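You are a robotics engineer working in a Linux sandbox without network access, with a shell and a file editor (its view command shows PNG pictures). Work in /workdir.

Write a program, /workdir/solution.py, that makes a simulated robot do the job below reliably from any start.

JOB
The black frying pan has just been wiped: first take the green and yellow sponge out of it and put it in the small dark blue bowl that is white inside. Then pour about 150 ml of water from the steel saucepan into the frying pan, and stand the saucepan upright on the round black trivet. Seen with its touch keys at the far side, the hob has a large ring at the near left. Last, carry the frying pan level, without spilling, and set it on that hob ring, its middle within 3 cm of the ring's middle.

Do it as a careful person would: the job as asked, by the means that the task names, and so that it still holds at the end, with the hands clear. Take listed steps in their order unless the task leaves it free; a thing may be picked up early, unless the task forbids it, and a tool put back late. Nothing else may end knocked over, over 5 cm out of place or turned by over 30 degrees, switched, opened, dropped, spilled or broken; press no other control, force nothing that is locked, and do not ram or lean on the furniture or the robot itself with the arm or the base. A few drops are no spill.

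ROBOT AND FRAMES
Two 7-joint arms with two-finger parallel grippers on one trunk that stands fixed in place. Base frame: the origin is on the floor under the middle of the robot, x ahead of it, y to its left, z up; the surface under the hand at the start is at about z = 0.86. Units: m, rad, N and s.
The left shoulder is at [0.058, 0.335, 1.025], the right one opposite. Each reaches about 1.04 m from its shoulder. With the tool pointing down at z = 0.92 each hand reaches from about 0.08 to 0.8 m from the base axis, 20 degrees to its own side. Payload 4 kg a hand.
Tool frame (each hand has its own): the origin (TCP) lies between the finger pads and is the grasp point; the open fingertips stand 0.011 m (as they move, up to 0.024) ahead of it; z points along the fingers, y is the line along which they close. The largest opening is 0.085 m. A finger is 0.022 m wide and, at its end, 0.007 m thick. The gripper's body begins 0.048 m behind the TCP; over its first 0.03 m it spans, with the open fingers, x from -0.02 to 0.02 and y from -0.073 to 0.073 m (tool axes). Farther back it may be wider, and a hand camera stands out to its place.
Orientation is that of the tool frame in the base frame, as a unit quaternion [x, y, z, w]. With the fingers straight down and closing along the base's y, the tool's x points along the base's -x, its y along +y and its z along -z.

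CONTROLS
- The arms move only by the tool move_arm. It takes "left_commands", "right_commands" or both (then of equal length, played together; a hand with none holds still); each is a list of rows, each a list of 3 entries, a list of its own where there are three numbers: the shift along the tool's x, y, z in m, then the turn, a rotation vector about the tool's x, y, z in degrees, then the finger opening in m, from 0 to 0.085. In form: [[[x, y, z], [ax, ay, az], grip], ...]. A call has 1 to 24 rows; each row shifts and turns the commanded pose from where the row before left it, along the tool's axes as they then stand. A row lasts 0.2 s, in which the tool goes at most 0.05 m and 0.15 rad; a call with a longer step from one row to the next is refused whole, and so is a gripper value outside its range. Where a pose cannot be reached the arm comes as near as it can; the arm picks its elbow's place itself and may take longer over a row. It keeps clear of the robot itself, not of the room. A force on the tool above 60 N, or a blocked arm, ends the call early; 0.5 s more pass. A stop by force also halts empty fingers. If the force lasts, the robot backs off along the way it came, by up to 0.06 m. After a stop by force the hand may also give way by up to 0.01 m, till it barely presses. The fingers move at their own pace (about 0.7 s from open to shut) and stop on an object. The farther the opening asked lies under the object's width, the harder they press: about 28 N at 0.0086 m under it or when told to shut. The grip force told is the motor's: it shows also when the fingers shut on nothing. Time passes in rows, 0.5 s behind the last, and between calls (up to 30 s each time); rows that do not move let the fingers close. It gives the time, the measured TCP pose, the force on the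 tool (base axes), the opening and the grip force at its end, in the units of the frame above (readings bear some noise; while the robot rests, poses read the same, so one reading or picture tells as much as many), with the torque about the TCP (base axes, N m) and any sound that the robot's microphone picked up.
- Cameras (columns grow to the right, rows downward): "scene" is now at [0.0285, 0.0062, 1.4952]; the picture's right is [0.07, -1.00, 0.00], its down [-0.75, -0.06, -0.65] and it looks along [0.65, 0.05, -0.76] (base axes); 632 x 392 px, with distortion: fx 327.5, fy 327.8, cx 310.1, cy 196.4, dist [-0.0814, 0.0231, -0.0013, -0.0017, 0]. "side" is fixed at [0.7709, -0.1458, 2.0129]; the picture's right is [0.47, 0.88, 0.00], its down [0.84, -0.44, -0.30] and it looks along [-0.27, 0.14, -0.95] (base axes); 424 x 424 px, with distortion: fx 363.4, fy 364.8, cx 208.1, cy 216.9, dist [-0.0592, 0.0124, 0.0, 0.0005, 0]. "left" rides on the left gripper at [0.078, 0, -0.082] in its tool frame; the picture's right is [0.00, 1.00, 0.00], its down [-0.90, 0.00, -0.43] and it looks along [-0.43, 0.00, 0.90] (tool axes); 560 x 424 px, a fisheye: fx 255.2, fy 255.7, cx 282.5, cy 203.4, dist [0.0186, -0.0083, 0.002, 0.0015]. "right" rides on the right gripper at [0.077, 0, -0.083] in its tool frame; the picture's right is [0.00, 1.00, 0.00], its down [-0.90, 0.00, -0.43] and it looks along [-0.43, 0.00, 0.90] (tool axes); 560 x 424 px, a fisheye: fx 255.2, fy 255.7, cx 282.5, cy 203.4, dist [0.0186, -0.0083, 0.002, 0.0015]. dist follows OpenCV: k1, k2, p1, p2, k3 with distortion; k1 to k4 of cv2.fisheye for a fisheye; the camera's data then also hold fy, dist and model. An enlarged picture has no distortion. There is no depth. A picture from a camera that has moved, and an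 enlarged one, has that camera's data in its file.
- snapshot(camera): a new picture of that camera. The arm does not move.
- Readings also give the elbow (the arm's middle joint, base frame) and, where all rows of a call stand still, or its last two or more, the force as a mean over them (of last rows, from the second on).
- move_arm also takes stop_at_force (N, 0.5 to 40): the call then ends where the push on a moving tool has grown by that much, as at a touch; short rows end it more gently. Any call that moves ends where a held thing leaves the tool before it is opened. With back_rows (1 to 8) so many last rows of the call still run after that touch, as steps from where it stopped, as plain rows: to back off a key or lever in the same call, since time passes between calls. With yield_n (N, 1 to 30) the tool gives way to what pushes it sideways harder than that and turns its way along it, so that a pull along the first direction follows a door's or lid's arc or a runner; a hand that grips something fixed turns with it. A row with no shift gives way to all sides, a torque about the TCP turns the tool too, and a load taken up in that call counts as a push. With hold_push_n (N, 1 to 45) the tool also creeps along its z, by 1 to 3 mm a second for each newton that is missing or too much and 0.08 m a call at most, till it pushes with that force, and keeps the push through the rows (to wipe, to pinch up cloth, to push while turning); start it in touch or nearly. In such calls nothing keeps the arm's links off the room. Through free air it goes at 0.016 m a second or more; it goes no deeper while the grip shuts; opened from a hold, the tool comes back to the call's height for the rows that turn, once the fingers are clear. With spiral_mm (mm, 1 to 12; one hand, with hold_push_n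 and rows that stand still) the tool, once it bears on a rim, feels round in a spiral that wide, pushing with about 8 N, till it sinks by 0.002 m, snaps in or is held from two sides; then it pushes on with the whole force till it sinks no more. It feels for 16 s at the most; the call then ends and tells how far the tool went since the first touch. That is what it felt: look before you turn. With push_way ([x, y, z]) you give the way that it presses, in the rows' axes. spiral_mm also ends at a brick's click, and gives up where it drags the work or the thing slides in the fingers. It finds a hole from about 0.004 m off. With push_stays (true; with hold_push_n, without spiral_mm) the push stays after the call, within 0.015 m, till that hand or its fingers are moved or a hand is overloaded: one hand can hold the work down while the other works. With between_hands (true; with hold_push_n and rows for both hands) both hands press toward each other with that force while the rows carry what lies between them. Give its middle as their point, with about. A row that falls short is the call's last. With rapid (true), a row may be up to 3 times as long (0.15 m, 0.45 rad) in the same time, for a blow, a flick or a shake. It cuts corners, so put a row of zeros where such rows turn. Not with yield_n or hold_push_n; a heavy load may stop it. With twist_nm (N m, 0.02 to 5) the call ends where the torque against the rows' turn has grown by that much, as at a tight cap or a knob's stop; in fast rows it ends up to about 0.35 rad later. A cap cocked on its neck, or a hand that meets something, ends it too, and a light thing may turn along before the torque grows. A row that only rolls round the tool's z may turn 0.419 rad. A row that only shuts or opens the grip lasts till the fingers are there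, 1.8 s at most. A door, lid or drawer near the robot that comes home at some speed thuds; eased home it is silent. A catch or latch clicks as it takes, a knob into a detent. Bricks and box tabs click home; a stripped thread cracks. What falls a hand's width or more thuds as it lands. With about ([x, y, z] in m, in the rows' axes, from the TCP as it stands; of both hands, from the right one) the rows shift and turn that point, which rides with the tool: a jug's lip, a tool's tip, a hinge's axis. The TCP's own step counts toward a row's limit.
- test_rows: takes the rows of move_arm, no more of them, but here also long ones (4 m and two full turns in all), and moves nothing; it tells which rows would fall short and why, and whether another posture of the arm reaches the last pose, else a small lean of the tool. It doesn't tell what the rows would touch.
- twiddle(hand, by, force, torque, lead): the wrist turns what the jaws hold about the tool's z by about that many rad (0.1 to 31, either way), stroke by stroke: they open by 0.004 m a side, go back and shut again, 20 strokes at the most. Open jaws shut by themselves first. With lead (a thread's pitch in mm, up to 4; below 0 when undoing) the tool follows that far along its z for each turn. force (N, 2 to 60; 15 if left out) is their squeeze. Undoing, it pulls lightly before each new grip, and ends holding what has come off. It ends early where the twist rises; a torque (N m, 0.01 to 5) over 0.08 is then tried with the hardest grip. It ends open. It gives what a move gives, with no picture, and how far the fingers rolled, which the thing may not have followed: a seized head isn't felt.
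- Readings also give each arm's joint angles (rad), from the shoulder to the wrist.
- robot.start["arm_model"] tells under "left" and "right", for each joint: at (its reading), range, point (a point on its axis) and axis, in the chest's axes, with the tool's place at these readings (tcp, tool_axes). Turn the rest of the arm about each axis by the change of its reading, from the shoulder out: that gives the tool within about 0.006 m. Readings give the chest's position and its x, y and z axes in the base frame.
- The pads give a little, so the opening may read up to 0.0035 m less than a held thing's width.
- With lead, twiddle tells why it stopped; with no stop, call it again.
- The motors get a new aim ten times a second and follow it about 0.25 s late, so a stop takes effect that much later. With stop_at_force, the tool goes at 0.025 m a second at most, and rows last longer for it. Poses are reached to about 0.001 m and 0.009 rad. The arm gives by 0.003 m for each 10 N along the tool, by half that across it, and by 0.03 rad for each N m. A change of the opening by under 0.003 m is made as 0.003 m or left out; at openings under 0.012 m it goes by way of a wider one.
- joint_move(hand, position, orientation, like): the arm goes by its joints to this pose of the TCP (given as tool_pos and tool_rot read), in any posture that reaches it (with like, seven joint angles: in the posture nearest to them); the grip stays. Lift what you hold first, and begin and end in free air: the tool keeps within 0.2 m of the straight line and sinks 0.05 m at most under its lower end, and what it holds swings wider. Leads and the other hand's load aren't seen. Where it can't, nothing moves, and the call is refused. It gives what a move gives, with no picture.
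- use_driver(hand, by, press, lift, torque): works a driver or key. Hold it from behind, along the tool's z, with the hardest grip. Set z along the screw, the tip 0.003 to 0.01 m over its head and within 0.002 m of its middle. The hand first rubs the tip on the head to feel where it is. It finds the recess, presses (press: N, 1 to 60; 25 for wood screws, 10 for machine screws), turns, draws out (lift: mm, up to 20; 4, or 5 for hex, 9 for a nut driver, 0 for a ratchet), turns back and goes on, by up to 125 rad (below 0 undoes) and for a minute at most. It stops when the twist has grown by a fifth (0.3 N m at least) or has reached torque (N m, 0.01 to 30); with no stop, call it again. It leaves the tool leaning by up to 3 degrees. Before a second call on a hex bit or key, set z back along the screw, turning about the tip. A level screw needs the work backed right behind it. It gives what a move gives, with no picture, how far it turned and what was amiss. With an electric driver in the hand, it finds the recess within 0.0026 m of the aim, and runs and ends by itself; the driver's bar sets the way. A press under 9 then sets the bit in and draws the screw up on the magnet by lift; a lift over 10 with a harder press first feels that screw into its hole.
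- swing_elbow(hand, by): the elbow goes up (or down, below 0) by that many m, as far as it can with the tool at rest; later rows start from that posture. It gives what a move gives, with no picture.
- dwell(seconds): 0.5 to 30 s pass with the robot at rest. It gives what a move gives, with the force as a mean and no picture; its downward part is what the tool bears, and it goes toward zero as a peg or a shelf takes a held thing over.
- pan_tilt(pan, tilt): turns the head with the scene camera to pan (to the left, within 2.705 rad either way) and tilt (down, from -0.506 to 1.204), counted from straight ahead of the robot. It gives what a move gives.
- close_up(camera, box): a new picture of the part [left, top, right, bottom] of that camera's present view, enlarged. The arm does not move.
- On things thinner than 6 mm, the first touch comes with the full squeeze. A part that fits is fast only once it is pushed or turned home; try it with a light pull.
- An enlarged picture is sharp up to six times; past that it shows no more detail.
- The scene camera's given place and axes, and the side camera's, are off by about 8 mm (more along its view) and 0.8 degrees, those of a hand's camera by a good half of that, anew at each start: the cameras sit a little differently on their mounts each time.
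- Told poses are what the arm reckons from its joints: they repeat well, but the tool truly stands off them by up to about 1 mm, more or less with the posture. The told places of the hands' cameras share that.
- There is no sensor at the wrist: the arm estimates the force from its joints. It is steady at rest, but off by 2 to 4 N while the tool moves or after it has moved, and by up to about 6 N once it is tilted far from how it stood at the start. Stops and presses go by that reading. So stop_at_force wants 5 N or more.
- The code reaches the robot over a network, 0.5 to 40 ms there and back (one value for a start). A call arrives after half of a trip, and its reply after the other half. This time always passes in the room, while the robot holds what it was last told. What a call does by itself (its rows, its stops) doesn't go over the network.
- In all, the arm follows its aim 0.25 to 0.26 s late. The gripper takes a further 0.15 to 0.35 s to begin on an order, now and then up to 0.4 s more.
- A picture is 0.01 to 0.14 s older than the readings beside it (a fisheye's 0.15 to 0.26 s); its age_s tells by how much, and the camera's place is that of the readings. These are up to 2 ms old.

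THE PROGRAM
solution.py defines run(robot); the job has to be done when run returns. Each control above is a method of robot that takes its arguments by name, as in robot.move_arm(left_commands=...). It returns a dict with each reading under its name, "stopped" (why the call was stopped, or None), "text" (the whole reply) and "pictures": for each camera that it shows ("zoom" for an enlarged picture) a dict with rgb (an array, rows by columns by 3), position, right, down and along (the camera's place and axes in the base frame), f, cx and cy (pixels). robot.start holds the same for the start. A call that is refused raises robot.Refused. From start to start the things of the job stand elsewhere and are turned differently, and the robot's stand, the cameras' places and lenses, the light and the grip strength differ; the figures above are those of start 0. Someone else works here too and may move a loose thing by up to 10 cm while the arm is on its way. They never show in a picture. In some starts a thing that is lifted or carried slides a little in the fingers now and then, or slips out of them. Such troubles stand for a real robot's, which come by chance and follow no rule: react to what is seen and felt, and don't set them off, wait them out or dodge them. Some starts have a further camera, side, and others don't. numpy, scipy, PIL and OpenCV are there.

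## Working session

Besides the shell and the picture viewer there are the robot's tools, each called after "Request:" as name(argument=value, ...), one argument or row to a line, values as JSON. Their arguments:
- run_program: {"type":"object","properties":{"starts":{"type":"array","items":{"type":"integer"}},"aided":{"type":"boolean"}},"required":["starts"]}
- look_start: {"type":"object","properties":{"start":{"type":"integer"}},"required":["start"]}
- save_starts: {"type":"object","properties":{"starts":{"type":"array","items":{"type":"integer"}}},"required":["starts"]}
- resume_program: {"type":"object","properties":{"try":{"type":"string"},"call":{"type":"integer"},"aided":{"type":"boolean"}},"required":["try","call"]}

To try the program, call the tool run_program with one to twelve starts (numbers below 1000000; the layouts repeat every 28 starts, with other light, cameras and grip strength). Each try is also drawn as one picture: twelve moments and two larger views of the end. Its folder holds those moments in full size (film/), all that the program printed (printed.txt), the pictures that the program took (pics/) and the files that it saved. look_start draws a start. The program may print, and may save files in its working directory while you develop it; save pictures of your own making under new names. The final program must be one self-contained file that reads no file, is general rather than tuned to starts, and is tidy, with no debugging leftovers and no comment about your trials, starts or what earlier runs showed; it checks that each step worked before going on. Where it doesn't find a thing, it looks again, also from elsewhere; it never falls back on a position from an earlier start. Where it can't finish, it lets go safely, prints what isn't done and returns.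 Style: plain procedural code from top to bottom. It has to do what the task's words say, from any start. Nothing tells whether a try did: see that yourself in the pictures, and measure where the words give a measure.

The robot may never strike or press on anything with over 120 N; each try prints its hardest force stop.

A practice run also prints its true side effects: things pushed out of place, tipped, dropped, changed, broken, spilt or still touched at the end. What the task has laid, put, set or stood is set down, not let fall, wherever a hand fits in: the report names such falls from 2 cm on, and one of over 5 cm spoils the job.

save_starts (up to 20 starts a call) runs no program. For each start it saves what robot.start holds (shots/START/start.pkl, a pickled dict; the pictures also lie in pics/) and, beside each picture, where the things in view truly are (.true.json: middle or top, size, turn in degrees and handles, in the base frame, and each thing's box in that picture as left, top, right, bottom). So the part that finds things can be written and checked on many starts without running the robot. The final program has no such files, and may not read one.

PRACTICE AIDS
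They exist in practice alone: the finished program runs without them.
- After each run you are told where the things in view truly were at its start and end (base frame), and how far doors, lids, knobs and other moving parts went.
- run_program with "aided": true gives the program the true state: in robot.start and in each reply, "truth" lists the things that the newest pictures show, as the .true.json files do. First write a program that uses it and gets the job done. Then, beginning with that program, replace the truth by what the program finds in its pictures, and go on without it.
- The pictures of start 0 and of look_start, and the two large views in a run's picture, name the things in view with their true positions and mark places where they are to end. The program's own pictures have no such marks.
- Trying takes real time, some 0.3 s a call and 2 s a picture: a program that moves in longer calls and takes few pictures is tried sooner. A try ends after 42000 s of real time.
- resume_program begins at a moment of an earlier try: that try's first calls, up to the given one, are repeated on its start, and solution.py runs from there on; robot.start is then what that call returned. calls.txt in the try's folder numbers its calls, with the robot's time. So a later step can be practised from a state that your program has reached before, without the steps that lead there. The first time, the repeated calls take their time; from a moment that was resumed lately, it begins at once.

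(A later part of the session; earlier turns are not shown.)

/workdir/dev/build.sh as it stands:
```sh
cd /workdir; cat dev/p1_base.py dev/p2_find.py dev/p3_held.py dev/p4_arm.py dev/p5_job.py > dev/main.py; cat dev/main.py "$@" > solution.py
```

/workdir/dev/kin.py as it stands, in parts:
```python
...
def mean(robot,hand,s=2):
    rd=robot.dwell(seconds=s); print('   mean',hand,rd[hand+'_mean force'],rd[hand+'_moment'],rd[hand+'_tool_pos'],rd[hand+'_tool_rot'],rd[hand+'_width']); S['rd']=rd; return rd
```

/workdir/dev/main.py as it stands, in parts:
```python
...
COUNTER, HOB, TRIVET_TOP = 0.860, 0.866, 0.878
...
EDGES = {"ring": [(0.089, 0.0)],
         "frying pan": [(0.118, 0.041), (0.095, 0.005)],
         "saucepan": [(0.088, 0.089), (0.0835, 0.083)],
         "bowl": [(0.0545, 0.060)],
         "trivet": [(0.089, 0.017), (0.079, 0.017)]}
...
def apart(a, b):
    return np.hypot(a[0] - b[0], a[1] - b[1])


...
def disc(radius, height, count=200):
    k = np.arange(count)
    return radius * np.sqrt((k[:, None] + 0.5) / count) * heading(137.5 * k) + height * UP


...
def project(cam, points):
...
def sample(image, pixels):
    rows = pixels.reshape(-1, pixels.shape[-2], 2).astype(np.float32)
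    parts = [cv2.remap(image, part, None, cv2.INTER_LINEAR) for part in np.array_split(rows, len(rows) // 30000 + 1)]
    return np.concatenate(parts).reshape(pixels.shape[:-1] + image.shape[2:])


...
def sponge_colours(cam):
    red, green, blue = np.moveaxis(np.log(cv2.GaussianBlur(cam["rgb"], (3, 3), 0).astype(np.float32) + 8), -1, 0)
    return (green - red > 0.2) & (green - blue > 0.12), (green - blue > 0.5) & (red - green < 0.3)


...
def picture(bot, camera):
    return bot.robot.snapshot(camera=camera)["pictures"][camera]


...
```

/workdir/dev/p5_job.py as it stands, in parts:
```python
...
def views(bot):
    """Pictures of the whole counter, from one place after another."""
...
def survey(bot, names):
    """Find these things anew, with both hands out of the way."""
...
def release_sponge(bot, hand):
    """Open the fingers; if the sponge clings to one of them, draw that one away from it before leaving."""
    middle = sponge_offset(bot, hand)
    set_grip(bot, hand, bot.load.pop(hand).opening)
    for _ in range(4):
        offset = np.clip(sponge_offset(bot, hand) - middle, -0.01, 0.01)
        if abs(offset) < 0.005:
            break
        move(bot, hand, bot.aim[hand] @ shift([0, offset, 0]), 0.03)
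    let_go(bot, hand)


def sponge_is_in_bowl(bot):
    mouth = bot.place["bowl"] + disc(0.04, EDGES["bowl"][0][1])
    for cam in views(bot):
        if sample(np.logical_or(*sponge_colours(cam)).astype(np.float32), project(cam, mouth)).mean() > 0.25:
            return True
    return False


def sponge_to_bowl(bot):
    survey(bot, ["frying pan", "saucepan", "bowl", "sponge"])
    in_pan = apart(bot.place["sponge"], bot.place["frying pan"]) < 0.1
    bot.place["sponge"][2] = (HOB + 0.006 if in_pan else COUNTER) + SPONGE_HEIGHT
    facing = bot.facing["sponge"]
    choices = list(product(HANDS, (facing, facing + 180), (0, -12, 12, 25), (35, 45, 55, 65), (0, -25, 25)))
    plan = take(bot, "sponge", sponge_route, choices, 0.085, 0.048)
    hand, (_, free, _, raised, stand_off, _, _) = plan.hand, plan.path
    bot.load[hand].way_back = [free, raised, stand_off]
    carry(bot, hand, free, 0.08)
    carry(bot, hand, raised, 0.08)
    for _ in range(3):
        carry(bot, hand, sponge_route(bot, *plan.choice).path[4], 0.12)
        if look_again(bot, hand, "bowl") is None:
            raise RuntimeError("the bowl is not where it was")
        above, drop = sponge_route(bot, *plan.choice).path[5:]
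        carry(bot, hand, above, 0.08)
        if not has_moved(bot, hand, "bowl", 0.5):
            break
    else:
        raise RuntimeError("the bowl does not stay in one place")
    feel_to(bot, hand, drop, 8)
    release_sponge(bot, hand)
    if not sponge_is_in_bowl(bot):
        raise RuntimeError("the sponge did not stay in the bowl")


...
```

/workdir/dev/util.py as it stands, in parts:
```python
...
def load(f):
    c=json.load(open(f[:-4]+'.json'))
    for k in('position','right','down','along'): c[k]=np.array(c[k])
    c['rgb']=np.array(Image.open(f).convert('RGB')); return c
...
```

Request:
run_program(
  starts=[143,147,100,101,102,103,104,105,106,107,108,109],
  aided=true,
)

```text
start 143: the program ran to its end; ended at 91 s after 37 calls; force stops 0; side effects: none; picture: runs/043_start143/film.png
truly, at the start (base frame, m): sponge middle [0.546, -0.026, 0.886]; navy flowered bowl middle [0.918, -0.06, 0.89], turned -78.0 degrees; saucepan middle [0.646, -0.369, 0.909], turned -173.0 degrees; frying pan middle [0.571, 0.045, 0.903], turned 70.0 degrees; trivet top [0.266, -0.255, 0.878], turned -86.0 degrees; hob back right ring top [0.348, 0.27, 0.866], turned 90.0 degrees; trivet middle [0.266, -0.255, 0.869], turned -86.0 degrees
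truly, at the end (base frame, m): sponge middle [0.928, -0.056, 0.914]; navy flowered bowl middle [0.918, -0.06, 0.89], turned -78.0 degrees; saucepan middle [0.646, -0.369, 0.909], turned -173.0 degrees; frying pan middle [0.571, 0.045, 0.903], turned 70.0 degrees; trivet top [0.266, -0.255, 0.878], turned -86.0 degrees; hob back right ring top [0.348, 0.27, 0.866], turned 90.0 degrees; meat pie middle [0.397, -0.792, 0.881], turned 90.0 degrees; pastry brush middle [0.23, -0.717, 0.869], turned 90.0 degrees; meat pie middle [0.398, -0.572, 0.881], turned 90.0 degrees; flour bag middle [0.477, -1.021, 0.946], turned 134.0 degrees
truly, parts that move: hob power key slides from 0 (shut) to 2 (open) mm: -0 at the start, -0 to -0 on the way, -0 at the end; hob minus key slides from 0 (shut) to 2 (open) mm: -0 at the start, -0 to -0 on the way, -0 at the end; hob plus key slides from 0 (shut) to 2 (open) mm: -0 at the start, -0 to -0 on the way, -0 at the end; hob one zone key slides from 0 (shut) to 2 (open) mm: -0 at the start, -0 to -0 on the way, -0 at the end; hob two zone key slides from 0 (shut) to 2 (open) mm: -0 at the start, -0 to -0 on the way, -0 at the end; hob three zone key slides from 0 (shut) to 2 (open) mm: -0 at the start, -0 to -0 on the way, -0 at the end; hob four zone key slides from 0 (shut) to 2 (open) mm: -0 at the start, -0 to -0 on the way, -0 at the end
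offset 2.8 (0.927, -1)
offset -5.9 (0.916, -9)
offset 5.3 (0.914, 3)
The job is done.

start 147: the program ran to its end; ended at 64 s after 27 calls; force stops 0; side effects: none; picture: runs/043_start147/film.png
truly, at the start (base frame, m): sponge middle [0.646, 0.024, 0.886]; navy flowered bowl middle [0.963, -0.33, 0.89], turned 71.0 degrees; saucepan middle [0.64, -0.353, 0.909], turned -90.0 degrees; frying pan middle [0.671, 0.095, 0.903], turned 70.0 degrees; trivet top [0.423, -0.274, 0.878], turned 8.0 degrees; hob back right ring top [0.448, 0.32, 0.866], turned 90.0 degrees; trivet middle [0.423, -0.274, 0.869], turned 8.0 degrees
truly, at the end (base frame, m): sponge middle [0.973, -0.331, 0.914]; navy flowered bowl middle [0.963, -0.33, 0.89], turned 71.0 degrees; saucepan middle [0.64, -0.353, 0.909], turned -90.0 degrees; frying pan middle [0.671, 0.095, 0.903], turned 70.0 degrees; trivet top [0.423, -0.274, 0.878], turned 8.0 degrees; hob back right ring top [0.448, 0.32, 0.866], turned 90.0 degrees; pastry brush middle [0.33, -0.667, 0.869], turned 90.0 degrees; meat pie middle [0.497, -0.742, 0.881], turned 90.0 degrees; meat pie middle [0.498, -0.522, 0.881], turned 90.0 degrees; flour bag middle [0.577, -0.971, 0.946], turned 134.0 degrees
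truly, parts that move: hob power key slides from 0 (shut) to 2 (open) mm: -0 at the start, -0 to -0 on the way, -0 at the end; hob minus key slides from 0 (shut) to 2 (open) mm: -0 at the start, -0 to -0 on the way, -0 at the end; hob plus key slides from 0 (shut) to 2 (open) mm: -0 at the start, -0 to -0 on the way, -0 at the end
offset 2.8 (0.922, -1)
offset -6.9 (0.915, -10)
offset 4.3 (0.914, 1)
The job is done.

start 100: the program ran to its end; ended at 59 s after 27 calls; force stops 0; side effects: none; picture: runs/043_start100/film.png
truly, at the start (base frame, m): sponge middle [0.596, 0.025, 0.886]; navy flowered bowl middle [0.901, -0.066, 0.89], turned -31.0 degrees; saucepan middle [0.649, -0.267, 0.909], turned 2.0 degrees; frying pan middle [0.621, 0.095, 0.903], turned 70.0 degrees; trivet top [0.327, -0.282, 0.878], turned 91.0 degrees; hob back right ring top [0.398, 0.32, 0.866], turned 90.0 degrees; trivet middle [0.327, -0.282, 0.869], turned 91.0 degrees; meat pie middle [0.448, -0.522, 0.881], turned 90.0 degrees
truly, at the end (base frame, m): sponge middle [0.91, -0.072, 0.914]; navy flowered bowl middle [0.901, -0.066, 0.89], turned -31.0 degrees; saucepan middle [0.649, -0.267, 0.909], turned 2.0 degrees; frying pan middle [0.621, 0.095, 0.903], turned 70.0 degrees; trivet top [0.327, -0.282, 0.878], turned 91.0 degrees; hob back right ring top [0.398, 0.32, 0.866], turned 90.0 degrees; meat pie middle [0.447, -0.742, 0.881], turned 90.0 degrees; pastry brush middle [0.28, -0.667, 0.869], turned 90.0 degrees; meat pie middle [0.448, -0.522, 0.881], turned 90.0 degrees; flour bag middle [0.527, -0.971, 0.946], turned 134.0 degrees
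truly, parts that move: hob one zone key slides from 0 (shut) to 2 (open) mm: -0 at the start, -0 to -0 on the way, -0 at the end; hob two zone key slides from 0 (shut) to 2 (open) mm: -0 at the start, -0 to -0 on the way, -0 at the end; hob three zone key slides from 0 (shut) to 2 (open) mm: -0 at the start, -0 to -0 on the way, -0 at the end; hob four zone key slides from 0 (shut) to 2 (open) mm: -0 at the start, -0 to -0 on the way, -0 at the end; hob power key slides from 0 (shut) to 2 (open) mm: -0 at the start, -0 to -0 on the way, -0 at the end; hob minus key slides from 0 (shut) to 2 (open) mm: -0 at the start, -0 to -0 on the way, -0 at the end
offset 0.8 (0.926, -1)
offset 6.4 (0.914, 6)
offset 1.3 (0.914, 0)
The job is done.

start 101: the program ran to its end; ended at 63 s after 27 calls; force stops 0; side effects: none; picture: runs/043_start101/film.png
truly, at the start (base frame, m): sponge middle [0.596, 0.024, 0.886]; navy flowered bowl middle [0.944, -0.29, 0.89], turned -146.0 degrees; saucepan middle [0.59, -0.353, 0.909], turned -90.0 degrees; frying pan middle [0.621, 0.095, 0.903], turned 70.0 degrees; trivet top [0.314, -0.254, 0.878], turned 9.0 degrees; hob back right ring top [0.398, 0.32, 0.866], turned 90.0 degrees; trivet middle [0.314, -0.254, 0.869], turned 9.0 degrees
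truly, at the end (base frame, m): sponge middle [0.958, -0.29, 0.915]; navy flowered bowl middle [0.944, -0.29, 0.89], turned -146.0 degrees; saucepan middle [0.59, -0.353, 0.909], turned -90.0 degrees; frying pan middle [0.621, 0.095, 0.903], turned 70.0 degrees; trivet top [0.314, -0.254, 0.878], turned 9.0 degrees; hob back right ring top [0.398, 0.32, 0.866], turned 90.0 degrees; meat pie middle [0.447, -0.742, 0.881], turned 90.0 degrees; pastry brush middle [0.28, -0.667, 0.869], turned 90.0 degrees; meat pie middle [0.448, -0.522, 0.881], turned 90.0 degrees; flour bag middle [0.527, -0.971, 0.946], turned 134.0 degrees
truly, parts that move: hob power key slides from 0 (shut) to 2 (open) mm: -0 at the start, -0 to -0 on the way, -0 at the end; hob minus key slides from 0 (shut) to 2 (open) mm: -0 at the start, -0 to -0 on the way, -0 at the end; hob plus key slides from 0 (shut) to 2 (open) mm: -0 at the start, -0 to -0 on the way, -0 at the end; hob one zone key slides from 0 (shut) to 2 (open) mm: -0 at the start, -0 to -0 on the way, -0 at the end; hob two zone key slides from 0 (shut) to 2 (open) mm: -0 at the start, -0 to -0 on the way, -0 at the end
offset 3.8 (0.923, -1)
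offset -3.8 (0.915, -6)
offset 3.8 (0.915, 2)
The job is done.

start 102: the program ran to its end; ended at 63 s after 25 calls; force stops 0; side effects: none; picture: runs/043_start102/film.png
truly, at the start (base frame, m): sponge middle [0.546, 0.075, 0.886]; navy flowered bowl middle [0.933, -0.044, 0.89], turned 180.0 degrees; saucepan middle [0.735, -0.36, 0.909], turned 6.0 degrees; frying pan middle [0.571, 0.145, 0.903], turned 70.0 degrees; trivet top [0.295, -0.217, 0.878], turned 143.0 degrees; hob back right ring top [0.348, 0.37, 0.866], turned 90.0 degrees; trivet middle [0.295, -0.217, 0.869], turned 143.0 degrees
truly, at the end (base frame, m): sponge middle [0.944, -0.049, 0.915]; navy flowered bowl middle [0.933, -0.044, 0.89], turned 180.0 degrees; saucepan middle [0.735, -0.36, 0.909], turned 6.0 degrees; frying pan middle [0.571, 0.145, 0.903], turned 70.0 degrees; trivet top [0.295, -0.217, 0.878], turned 143.0 degrees; hob back right ring top [0.348, 0.37, 0.866], turned 90.0 degrees; meat pie middle [0.397, -0.692, 0.881], turned 90.0 degrees; flour bag middle [0.477, -0.921, 0.946], turned 134.0 degrees; pastry brush middle [0.23, -0.617, 0.869], turned 90.0 degrees; meat pie middle [0.398, -0.472, 0.881], turned 90.0 degrees; glass bowl middle [0.65, -0.8, 0.887], turned 90.0 degrees; dough ball middle [0.438, -1.033, 0.884]
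truly, parts that move: hob power key slides from 0 (shut) to 2 (open) mm: -0 at the start, -0 to -0 on the way, -0 at the end; hob minus key slides from 0 (shut) to 2 (open) mm: -0 at the start, -0 to -0 on the way, -0 at the end; hob plus key slides from 0 (shut) to 2 (open) mm: -0 at the start, -0 to -0 on the way, -0 at the end; hob one zone key slides from 0 (shut) to 2 (open) mm: -0 at the start, -0 to -0 on the way, -0 at the end; hob two zone key slides from 0 (shut) to 2 (open) mm: -0 at the start, -0 to -0 on the way, -0 at the end; hob three zone key slides from 0 (shut) to 2 (open) mm: -0 at the start, -0 to -0 on the way, -0 at the end; hob four zone key slides from 0 (shut) to 2 (open) mm: -0 at the start, -0 to -0 on the way, -0 at the end
offset 4.3 (0.925, 0)
offset 7.9 (0.915, 4)
The job is done.

start 103: the program ran to its end; ended at 59 s after 25 calls; force stops 0; side effects: none; picture: runs/043_start103/film.png
truly, at the start (base frame, m): sponge middle [0.596, 0.025, 0.886]; navy flowered bowl middle [0.956, 0.006, 0.89], turned 116.0 degrees; saucepan middle [0.59, -0.353, 0.909], turned -90.0 degrees; frying pan middle [0.621, 0.095, 0.903], turned 70.0 degrees; trivet top [0.343, -0.289, 0.878], turned 48.0 degrees; hob back right ring top [0.398, 0.32, 0.866], turned 90.0 degrees; trivet middle [0.343, -0.289, 0.869], turned 48.0 degrees; hob one zone key middle [0.764, 0.182, 0.866], slid to -0.0 (shut 0.0, open 0.002); hob plus key middle [0.764, 0.122, 0.866], slid to -0.0 (shut 0.0, open 0.002); hob two zone key middle [0.764, 0.222, 0.866], slid to -0.0 (shut 0.0, open 0.002); hob minus key middle [0.764, 0.082, 0.866], slid to -0.0 (shut 0.0, open 0.002); hob three zone key middle [0.764, 0.262, 0.866], slid to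 -0.0 (shut 0.0, open 0.002); meat pie middle [0.448, -0.522, 0.881], turned 90.0 degrees; hob four zone key middle [0.764, 0.302, 0.866], slid to -0.0 (shut 0.0, open 0.002)
truly, at the end (base frame, m): sponge middle [0.968, 0.0, 0.915]; navy flowered bowl middle [0.956, 0.006, 0.89], turned 116.0 degrees; saucepan middle [0.59, -0.353, 0.909], turned -90.0 degrees; frying pan middle [0.621, 0.095, 0.903], turned 70.0 degrees; trivet top [0.343, -0.289, 0.878], turned 48.0 degrees; hob back right ring top [0.398, 0.32, 0.866], turned 90.0 degrees; meat pie middle [0.447, -0.742, 0.881], turned 90.0 degrees; pastry brush middle [0.28, -0.667, 0.869], turned 90.0 degrees; meat pie middle [0.448, -0.522, 0.881], turned 90.0 degrees; flour bag middle [0.527, -0.971, 0.946], turned 134.0 degrees
truly, parts that move: hob one zone key slides from 0 (shut) to 2 (open) mm: -0 at the start, -0 to -0 on the way, -0 at the end; hob plus key slides from 0 (shut) to 2 (open) mm: -0 at the start, -0 to -0 on the way, -0 at the end; hob two zone key slides from 0 (shut) to 2 (open) mm: -0 at the start, -0 to -0 on the way, -0 at the end; hob minus key slides from 0 (shut) to 2 (open) mm: -0 at the start, -0 to -0 on the way, -0 at the end; hob three zone key slides from 0 (shut) to 2 (open) mm: -0 at the start, -0 to -0 on the way, -0 at the end; hob four zone key slides from 0 (shut) to 2 (open) mm: -0 at the start, -0 to -0 on the way, -0 at the end; hob power key slides from 0 (shut) to 2 (open) mm: -0 at the start, -0 to -0 on the way, -0 at the end
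offset -3.8 (0.924, 0)
offset -1.3 (0.915, 3)
The job is done.

start 104: the program ran to its end; ended at 60 s after 25 calls; force stops 0; side effects: none; picture: runs/043_start104/film.png
truly, at the start (base frame, m): sponge middle [0.596, 0.074, 0.886]; navy flowered bowl middle [0.961, 0.093, 0.89], turned 30.0 degrees; saucepan middle [0.773, -0.37, 0.909], turned -18.0 degrees; frying pan middle [0.621, 0.145, 0.903], turned 70.0 degrees; trivet top [0.452, -0.222, 0.878], turned -165.0 degrees; hob back right ring top [0.398, 0.37, 0.866], turned 90.0 degrees; trivet middle [0.452, -0.222, 0.869], turned -165.0 degrees
truly, at the end (base frame, m): sponge middle [0.971, 0.089, 0.914]; navy flowered bowl middle [0.961, 0.093, 0.89], turned 30.0 degrees; saucepan middle [0.773, -0.37, 0.909], turned -18.0 degrees; frying pan middle [0.621, 0.145, 0.903], turned 70.0 degrees; trivet top [0.452, -0.222, 0.878], turned -165.0 degrees; hob back right ring top [0.398, 0.37, 0.866], turned 90.0 degrees; meat pie middle [0.447, -0.692, 0.881], turned 90.0 degrees; pastry brush middle [0.28, -0.617, 0.869], turned 90.0 degrees; flour bag middle [0.527, -0.921, 0.946], turned 134.0 degrees; meat pie middle [0.448, -0.472, 0.881], turned 90.0 degrees; dough ball middle [0.488, -1.033, 0.884]
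truly, parts that move: hob power key slides from 0 (shut) to 2 (open) mm: -0 at the start, -0 to -0 on the way, -0 at the end; hob minus key slides from 0 (shut) to 2 (open) mm: -0 at the start, -0 to -0 on the way, -0 at the end; hob three zone key slides from 0 (shut) to 2 (open) mm: -0 at the start, -0 to -0 on the way, -0 at the end; hob one zone key slides from 0 (shut) to 2 (open) mm: -0 at the start, -0 to -0 on the way, -0 at the end; hob two zone key slides from 0 (shut) to 2 (open) mm: -0 at the start, -0 to -0 on the way, -0 at the end; hob four zone key slides from 0 (shut) to 2 (open) mm: -0 at the start, -0 to -0 on the way, -0 at the end
offset 0.8 (0.923, 1)
offset 4.8 (0.914, 6)
The job is done.

start 105: the program ran to its end; ended at 61 s after 25 calls; force stops 0; side effects: none; picture: runs/043_start105/film.png
truly, at the start (base frame, m): sponge middle [0.596, -0.026, 0.886]; navy flowered bowl middle [0.981, -0.223, 0.89], turned -170.0 degrees; saucepan middle [0.59, -0.403, 0.909], turned -90.0 degrees; frying pan middle [0.621, 0.045, 0.903], turned 70.0 degrees; trivet top [0.347, -0.324, 0.878], turned 138.0 degrees; hob back right ring top [0.398, 0.27, 0.866], turned 90.0 degrees; trivet middle [0.347, -0.324, 0.869], turned 138.0 degrees; meat pie middle [0.448, -0.572, 0.881], turned 90.0 degrees
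truly, at the end (base frame, m): sponge middle [0.992, -0.221, 0.914]; navy flowered bowl middle [0.981, -0.223, 0.89], turned -170.0 degrees; saucepan middle [0.59, -0.403, 0.909], turned -90.0 degrees; frying pan middle [0.621, 0.045, 0.903], turned 70.0 degrees; trivet top [0.347, -0.324, 0.878], turned 138.0 degrees; hob back right ring top [0.398, 0.27, 0.866], turned 90.0 degrees; pastry brush middle [0.28, -0.717, 0.869], turned 90.0 degrees; meat pie middle [0.447, -0.792, 0.881], turned 90.0 degrees; meat pie middle [0.448, -0.572, 0.881], turned 90.0 degrees; flour bag middle [0.527, -1.021, 0.946], turned 134.0 degrees
truly, parts that move: hob minus key slides from 0 (shut) to 2 (open) mm: -0 at the start, -0 to -0 on the way, -0 at the end; hob plus key slides from 0 (shut) to 2 (open) mm: -0 at the start, -0 to -0 on the way, -0 at the end; hob one zone key slides from 0 (shut) to 2 (open) mm: -0 at the start, -0 to -0 on the way, -0 at the end; hob two zone key slides from 0 (shut) to 2 (open) mm: -0 at the start, -0 to -0 on the way, -0 at the end; hob three zone key slides from 0 (shut) to 2 (open) mm: -0 at the start, -0 to -0 on the way, -0 at the end; hob power key slides from 0 (shut) to 2 (open) mm: -0 at the start, -0 to -0 on the way, -0 at the end; hob four zone key slides from 0 (shut) to 2 (open) mm: -0 at the start, -0 to -0 on the way, -0 at the end
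offset -2.3 (0.926, 0)
offset -6.4 (0.914, -5)
The job is done.

start 106: the program ran to its end; ended at 59 s after 25 calls; force stops 0; side effects: none; picture: runs/043_start106/film.png
truly, at the start (base frame, m): sponge middle [0.596, 0.024, 0.886]; navy flowered bowl middle [0.978, -0.033, 0.89], turned 41.0 degrees; saucepan middle [0.752, -0.381, 0.909], turned 28.0 degrees; frying pan middle [0.621, 0.095, 0.903], turned 70.0 degrees; trivet top [0.311, -0.245, 0.878], turned 96.0 degrees; hob back right ring top [0.398, 0.32, 0.866], turned 90.0 degrees; trivet middle [0.311, -0.245, 0.869], turned 96.0 degrees; meat pie middle [0.448, -0.522, 0.881], turned 90.0 degrees
truly, at the end (base frame, m): sponge middle [0.988, -0.038, 0.914]; navy flowered bowl middle [0.978, -0.033, 0.89], turned 41.0 degrees; saucepan middle [0.752, -0.381, 0.909], turned 28.0 degrees; frying pan middle [0.621, 0.095, 0.903], turned 70.0 degrees; trivet top [0.311, -0.245, 0.878], turned 96.0 degrees; hob back right ring top [0.398, 0.32, 0.866], turned 90.0 degrees; meat pie middle [0.447, -0.742, 0.881], turned 90.0 degrees; pastry brush middle [0.28, -0.667, 0.869], turned 90.0 degrees; meat pie middle [0.448, -0.522, 0.881], turned 90.0 degrees; flour bag middle [0.527, -0.971, 0.946], turned 134.0 degrees
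truly, parts that move: hob one zone key slides from 0 (shut) to 2 (open) mm: -0 at the start, -0 to -0 on the way, -0 at the end; hob two zone key slides from 0 (shut) to 2 (open) mm: -0 at the start, -0 to -0 on the way, -0 at the end; hob four zone key slides from 0 (shut) to 2 (open) mm: -0 at the start, -0 to -0 on the way, -0 at the end; hob power key slides from 0 (shut) to 2 (open) mm: -0 at the start, -0 to -0 on the way, -0 at the end; hob minus key slides from 0 (shut) to 2 (open) mm: -0 at the start, -0 to -0 on the way, -0 at the end; hob plus key slides from 0 (shut) to 2 (open) mm: -0 at the start, -0 to -0 on the way, -0 at the end; hob three zone key slides from 0 (shut) to 2 (open) mm: -0 at the start, -0 to -0 on the way, -0 at the end
offset 4.3 (0.926, -1)
offset 5.9 (0.914, 3)
The job is done.

start 107: the program ran to its end; ended at 59 s after 25 calls; force stops 0; side effects: none; picture: runs/043_start107/film.png
truly, at the start (base frame, m): sponge middle [0.596, 0.074, 0.886]; navy flowered bowl middle [0.832, -0.252, 0.89], turned -138.0 degrees; saucepan middle [0.59, -0.303, 0.909], turned -90.0 degrees; frying pan middle [0.621, 0.145, 0.903], turned 70.0 degrees; trivet top [0.354, -0.252, 0.878], turned 30.0 degrees; hob back right ring top [0.398, 0.37, 0.866], turned 90.0 degrees; trivet middle [0.354, -0.252, 0.869], turned 30.0 degrees; hob plus key middle [0.764, 0.172, 0.866], slid to -0.0 (shut 0.0, open 0.002); hob minus key middle [0.764, 0.132, 0.866], slid to -0.0 (shut 0.0, open 0.002); hob power key middle [0.764, 0.092, 0.866], slid to -0.0 (shut 0.0, open 0.002); hob one zone key middle [0.764, 0.232, 0.866], slid to -0.0 (shut 0.0, open 0.002); hob two zone key middle [0.764, 0.272, 0.866], slid to -0.0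 (shut 0.0, open 0.002); meat pie middle [0.448, -0.472, 0.881], turned 90.0 degrees
truly, at the end (base frame, m): sponge middle [0.844, -0.263, 0.917]; navy flowered bowl middle [0.832, -0.252, 0.89], turned -138.0 degrees; saucepan middle [0.59, -0.303, 0.909], turned -90.0 degrees; frying pan middle [0.621, 0.145, 0.903], turned 70.0 degrees; trivet top [0.354, -0.252, 0.878], turned 30.0 degrees; hob back right ring top [0.398, 0.37, 0.866], turned 90.0 degrees; meat pie middle [0.447, -0.692, 0.881], turned 90.0 degrees; pastry brush middle [0.28, -0.617, 0.869], turned 90.0 degrees; flour bag middle [0.527, -0.921, 0.946], turned 134.0 degrees; meat pie middle [0.448, -0.472, 0.881], turned 90.0 degrees; dough ball middle [0.488, -1.033, 0.884]
truly, parts that move: hob plus key slides from 0 (shut) to 2 (open) mm: -0 at the start, -0 to -0 on the way, -0 at the end; hob minus key slides from 0 (shut) to 2 (open) mm: -0 at the start, -0 to -0 on the way, -0 at the end; hob power key slides from 0 (shut) to 2 (open) mm: -0 at the start, -0 to -0 on the way, -0 at the end; hob one zone key slides from 0 (shut) to 2 (open) mm: -0 at the start, -0 to -0 on the way, -0 at the end; hob two zone key slides from 0 (shut) to 2 (open) mm: -0 at the start, -0 to -0 on the way, -0 at the end; hob three zone key slides from 0 (shut) to 2 (open) mm: -0 at the start, -0 to -0 on the way, -0 at the end; hob four zone key slides from 0 (shut) to 2 (open) mm: -0 at the start, -0 to -0 on the way, -0 at the end
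offset -3.3 (0.918, 1)
offset -4.8 (0.917, 0)
The job is done.

start 108: the program ran to its end; ended at 61 s after 27 calls; force stops 0; side effects: none; picture: runs/043_start108/film.png
truly, at the start (base frame, m): sponge middle [0.646, 0.025, 0.886]; navy flowered bowl middle [0.923, -0.236, 0.89], turned 63.0 degrees; saucepan middle [0.64, -0.353, 0.909], turned -90.0 degrees; frying pan middle [0.671, 0.095, 0.903], turned 70.0 degrees; trivet top [0.407, -0.262, 0.878], turned 73.0 degrees; hob back right ring top [0.448, 0.32, 0.866], turned 90.0 degrees; trivet middle [0.407, -0.262, 0.869], turned 73.0 degrees
truly, at the end (base frame, m): sponge middle [0.934, -0.236, 0.914]; navy flowered bowl middle [0.923, -0.236, 0.89], turned 63.0 degrees; saucepan middle [0.64, -0.353, 0.909], turned -90.0 degrees; frying pan middle [0.671, 0.095, 0.903], turned 70.0 degrees; trivet top [0.407, -0.262, 0.878], turned 73.0 degrees; hob back right ring top [0.448, 0.32, 0.866], turned 90.0 degrees; pastry brush middle [0.33, -0.667, 0.869], turned 90.0 degrees; meat pie middle [0.497, -0.742, 0.881], turned 90.0 degrees; meat pie middle [0.498, -0.522, 0.881], turned 90.0 degrees; flour bag middle [0.577, -0.971, 0.946], turned 134.0 degrees
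truly, parts that move: hob power key slides from 0 (shut) to 2 (open) mm: -0 at the start, -0 to -0 on the way, -0 at the end; hob minus key slides from 0 (shut) to 2 (open) mm: -0 at the start, -0 to -0 on the way, -0 at the end; hob plus key slides from 0 (shut) to 2 (open) mm: -0 at the start, -0 to -0 on the way, -0 at the end; hob one zone key slides from 0 (shut) to 2 (open) mm: -0 at the start, -0 to -0 on the way, -0 at the end; hob two zone key slides from 0 (shut) to 2 (open) mm: -0 at the start, -0 to -0 on the way, -0 at the end; hob three zone key slides from 0 (shut) to 2 (open) mm: -0 at the start, -0 to -0 on the way, -0 at the end; hob four zone key slides from 0 (shut) to 2 (open) mm: -0 at the start, -0 to -0 on the way, -0 at the end
offset -1.8 (0.931, -1)
offset 5.9 (0.914, 9)
offset -1.3 (0.914, 1)
The job is done.

start 109: the program ran to its end; ended at 60 s after 25 calls; force stops 0; side effects: none; picture: runs/043_start109/film.png
truly, at the start (base frame, m): sponge middle [0.596, 0.074, 0.886]; navy flowered bowl middle [0.89, 0.097, 0.89], turned -159.0 degrees; saucepan middle [0.59, -0.303, 0.909], turned -90.0 degrees; frying pan middle [0.621, 0.145, 0.903], turned 70.0 degrees; trivet top [0.362, -0.247, 0.878], turned -129.0 degrees; hob back right ring top [0.398, 0.37, 0.866], turned 90.0 degrees; trivet middle [0.362, -0.247, 0.869], turned -129.0 degrees; meat pie middle [0.448, -0.472, 0.881], turned 90.0 degrees
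truly, at the end (base frame, m): sponge middle [0.903, 0.092, 0.915]; navy flowered bowl middle [0.89, 0.097, 0.89], turned -159.0 degrees; saucepan middle [0.59, -0.303, 0.909], turned -90.0 degrees; frying pan middle [0.621, 0.145, 0.903], turned 70.0 degrees; trivet top [0.362, -0.247, 0.878], turned -129.0 degrees; hob back right ring top [0.398, 0.37, 0.866], turned 90.0 degrees; meat pie middle [0.447, -0.692, 0.881], turned 90.0 degrees; pastry brush middle [0.28, -0.617, 0.869], turned 90.0 degrees; flour bag middle [0.527, -0.921, 0.946], turned 134.0 degrees; meat pie middle [0.448, -0.472, 0.881], turned 90.0 degrees; dough ball middle [0.488, -1.033, 0.884]
truly, parts that move: hob power key slides from 0 (shut) to 2 (open) mm: -0 at the start, -0 to -0 on the way, -0 at the end; hob minus key slides from 0 (shut) to 2 (open) mm: -0 at the start, -0 to -0 on the way, -0 at the end; hob plus key slides from 0 (shut) to 2 (open) mm: -0 at the start, -0 to -0 on the way, -0 at the end; hob one zone key slides from 0 (shut) to 2 (open) mm: -0 at the start, -0 to -0 on the way, -0 at the end; hob two zone key slides from 0 (shut) to 2 (open) mm: -0 at the start, -0 to -0 on the way, -0 at the end; hob three zone key slides from 0 (shut) to 2 (open) mm: -0 at the start, -0 to -0 on the way, -0 at the end; hob four zone key slides from 0 (shut) to 2 (open) mm: -0 at the start, -0 to -0 on the way, -0 at the end
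offset -1.8 (0.918, 1)
offset -2.8 (0.915, -2)
The job is done.
```

```bash
cd /workdir && python3 - <<'E'
p='dev/p5_job.py'; s=open(p).read()
a=s.index('def sponge_is_in_bowl'); b=s.index('    in_pan = ')
s=s[:a]+'''def sponge_is_in_bowl(bot, cam):
    mouth = project(cam, bot.place["bowl"] + disc(0.04, EDGES["bowl"][0][1]))
    return sample(np.logical_or(*sponge_colours(cam)).astype(np.float32), mouth).mean() > 0.25


def sponge_to_bowl(bot):
    survey(bot, ["frying pan", "saucepan", "bowl"])
    if sponge_is_in_bowl(bot, picture(bot, "scene")):
        return
    survey(bot, ["sponge"])
'''+s[b:]
s=s.replace('    if not sponge_is_in_bowl(bot):','    if not any(sponge_is_in_bowl(bot, cam) for cam in views(bot)):')
s=s.replace('if abs(offset) < 0.005:','if abs(offset) < 0.004:')
open(p,'w').write(s)
E
sh dev/build.sh && python3 - <<'E'
import sys,glob,pickle,numpy as np,os
sys.path.insert(0,'/workdir/dev')
from main import *
E,F=[],[]
for f in sorted(glob.glob('/workdir/runs/*/log.pkl')):
    try: L=pickle.load(open(f,'rb'))
    except Exception: continue
    for e in L:
        if not isinstance(e,dict) or e.get('camera')!='scene' or not e.get('truth') or e['cam']['rgb'].std()<1: continue
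        T={t['name']:t for t in e['truth']}
        if 'sponge' not in T or 'navy flowered bowl' not in T: continue
        b=np.r_[T['navy flowered bowl']['centre'][:2],COUNTER]
        v=sample(np.logical_or(*sponge_colours(e['cam'])).astype(np.float32),project(e['cam'],b+disc(.04,.06))).mean()
        (F if apart(b,T['sponge']['centre'])<.04 else E).append(v)
print(len(E),np.sort(E)[-4:],len(F),np.percentile(F,[0,2,5,10,50]))
E
python3 - <<'E'
import ast,re
s=open('/workdir/solution.py').read(); t=ast.parse(s)
names=[n.name for n in t.body if isinstance(n,ast.FunctionDef)]+[x.id for n in t.body if isinstance(n,ast.Assign) for tt in n.targets for x in ast.walk(tt) if isinstance(x,ast.Name)]
print('unused',[n for n in names if len(re.findall(r'\b%s\b'%n,s))<2], len(s.splitlines()), max(map(len,s.splitlines())))
for f in t.body:
    if isinstance(f,ast.FunctionDef):
        st={x.id for x in ast.walk(f) if isinstance(x,ast.Name) and isinstance(x.ctx,ast.Store)}|{a.arg for a in f.args.args}
        ld={x.id for x in ast.walk(f) if isinstance(x,ast.Name) and isinstance(x.ctx,ast.Load)}
        if st-ld-{'_'}: print(f.name,st-ld)
E
grep -n "open(\|truth\|print(" solution.py
```

```text
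152 [0. 0. 0. 0.] 380 [0.         0.         0.24524194 0.51132812 0.78021485]
unused [] 1066 123
1001:    print("Poured %.0f ml." % poured)
1043:        print("While %s: %s." % (what, trouble))
1066:    print("Not done: %s." % "; ".join(what for what, _ in steps) if steps else "The job is done.")
```

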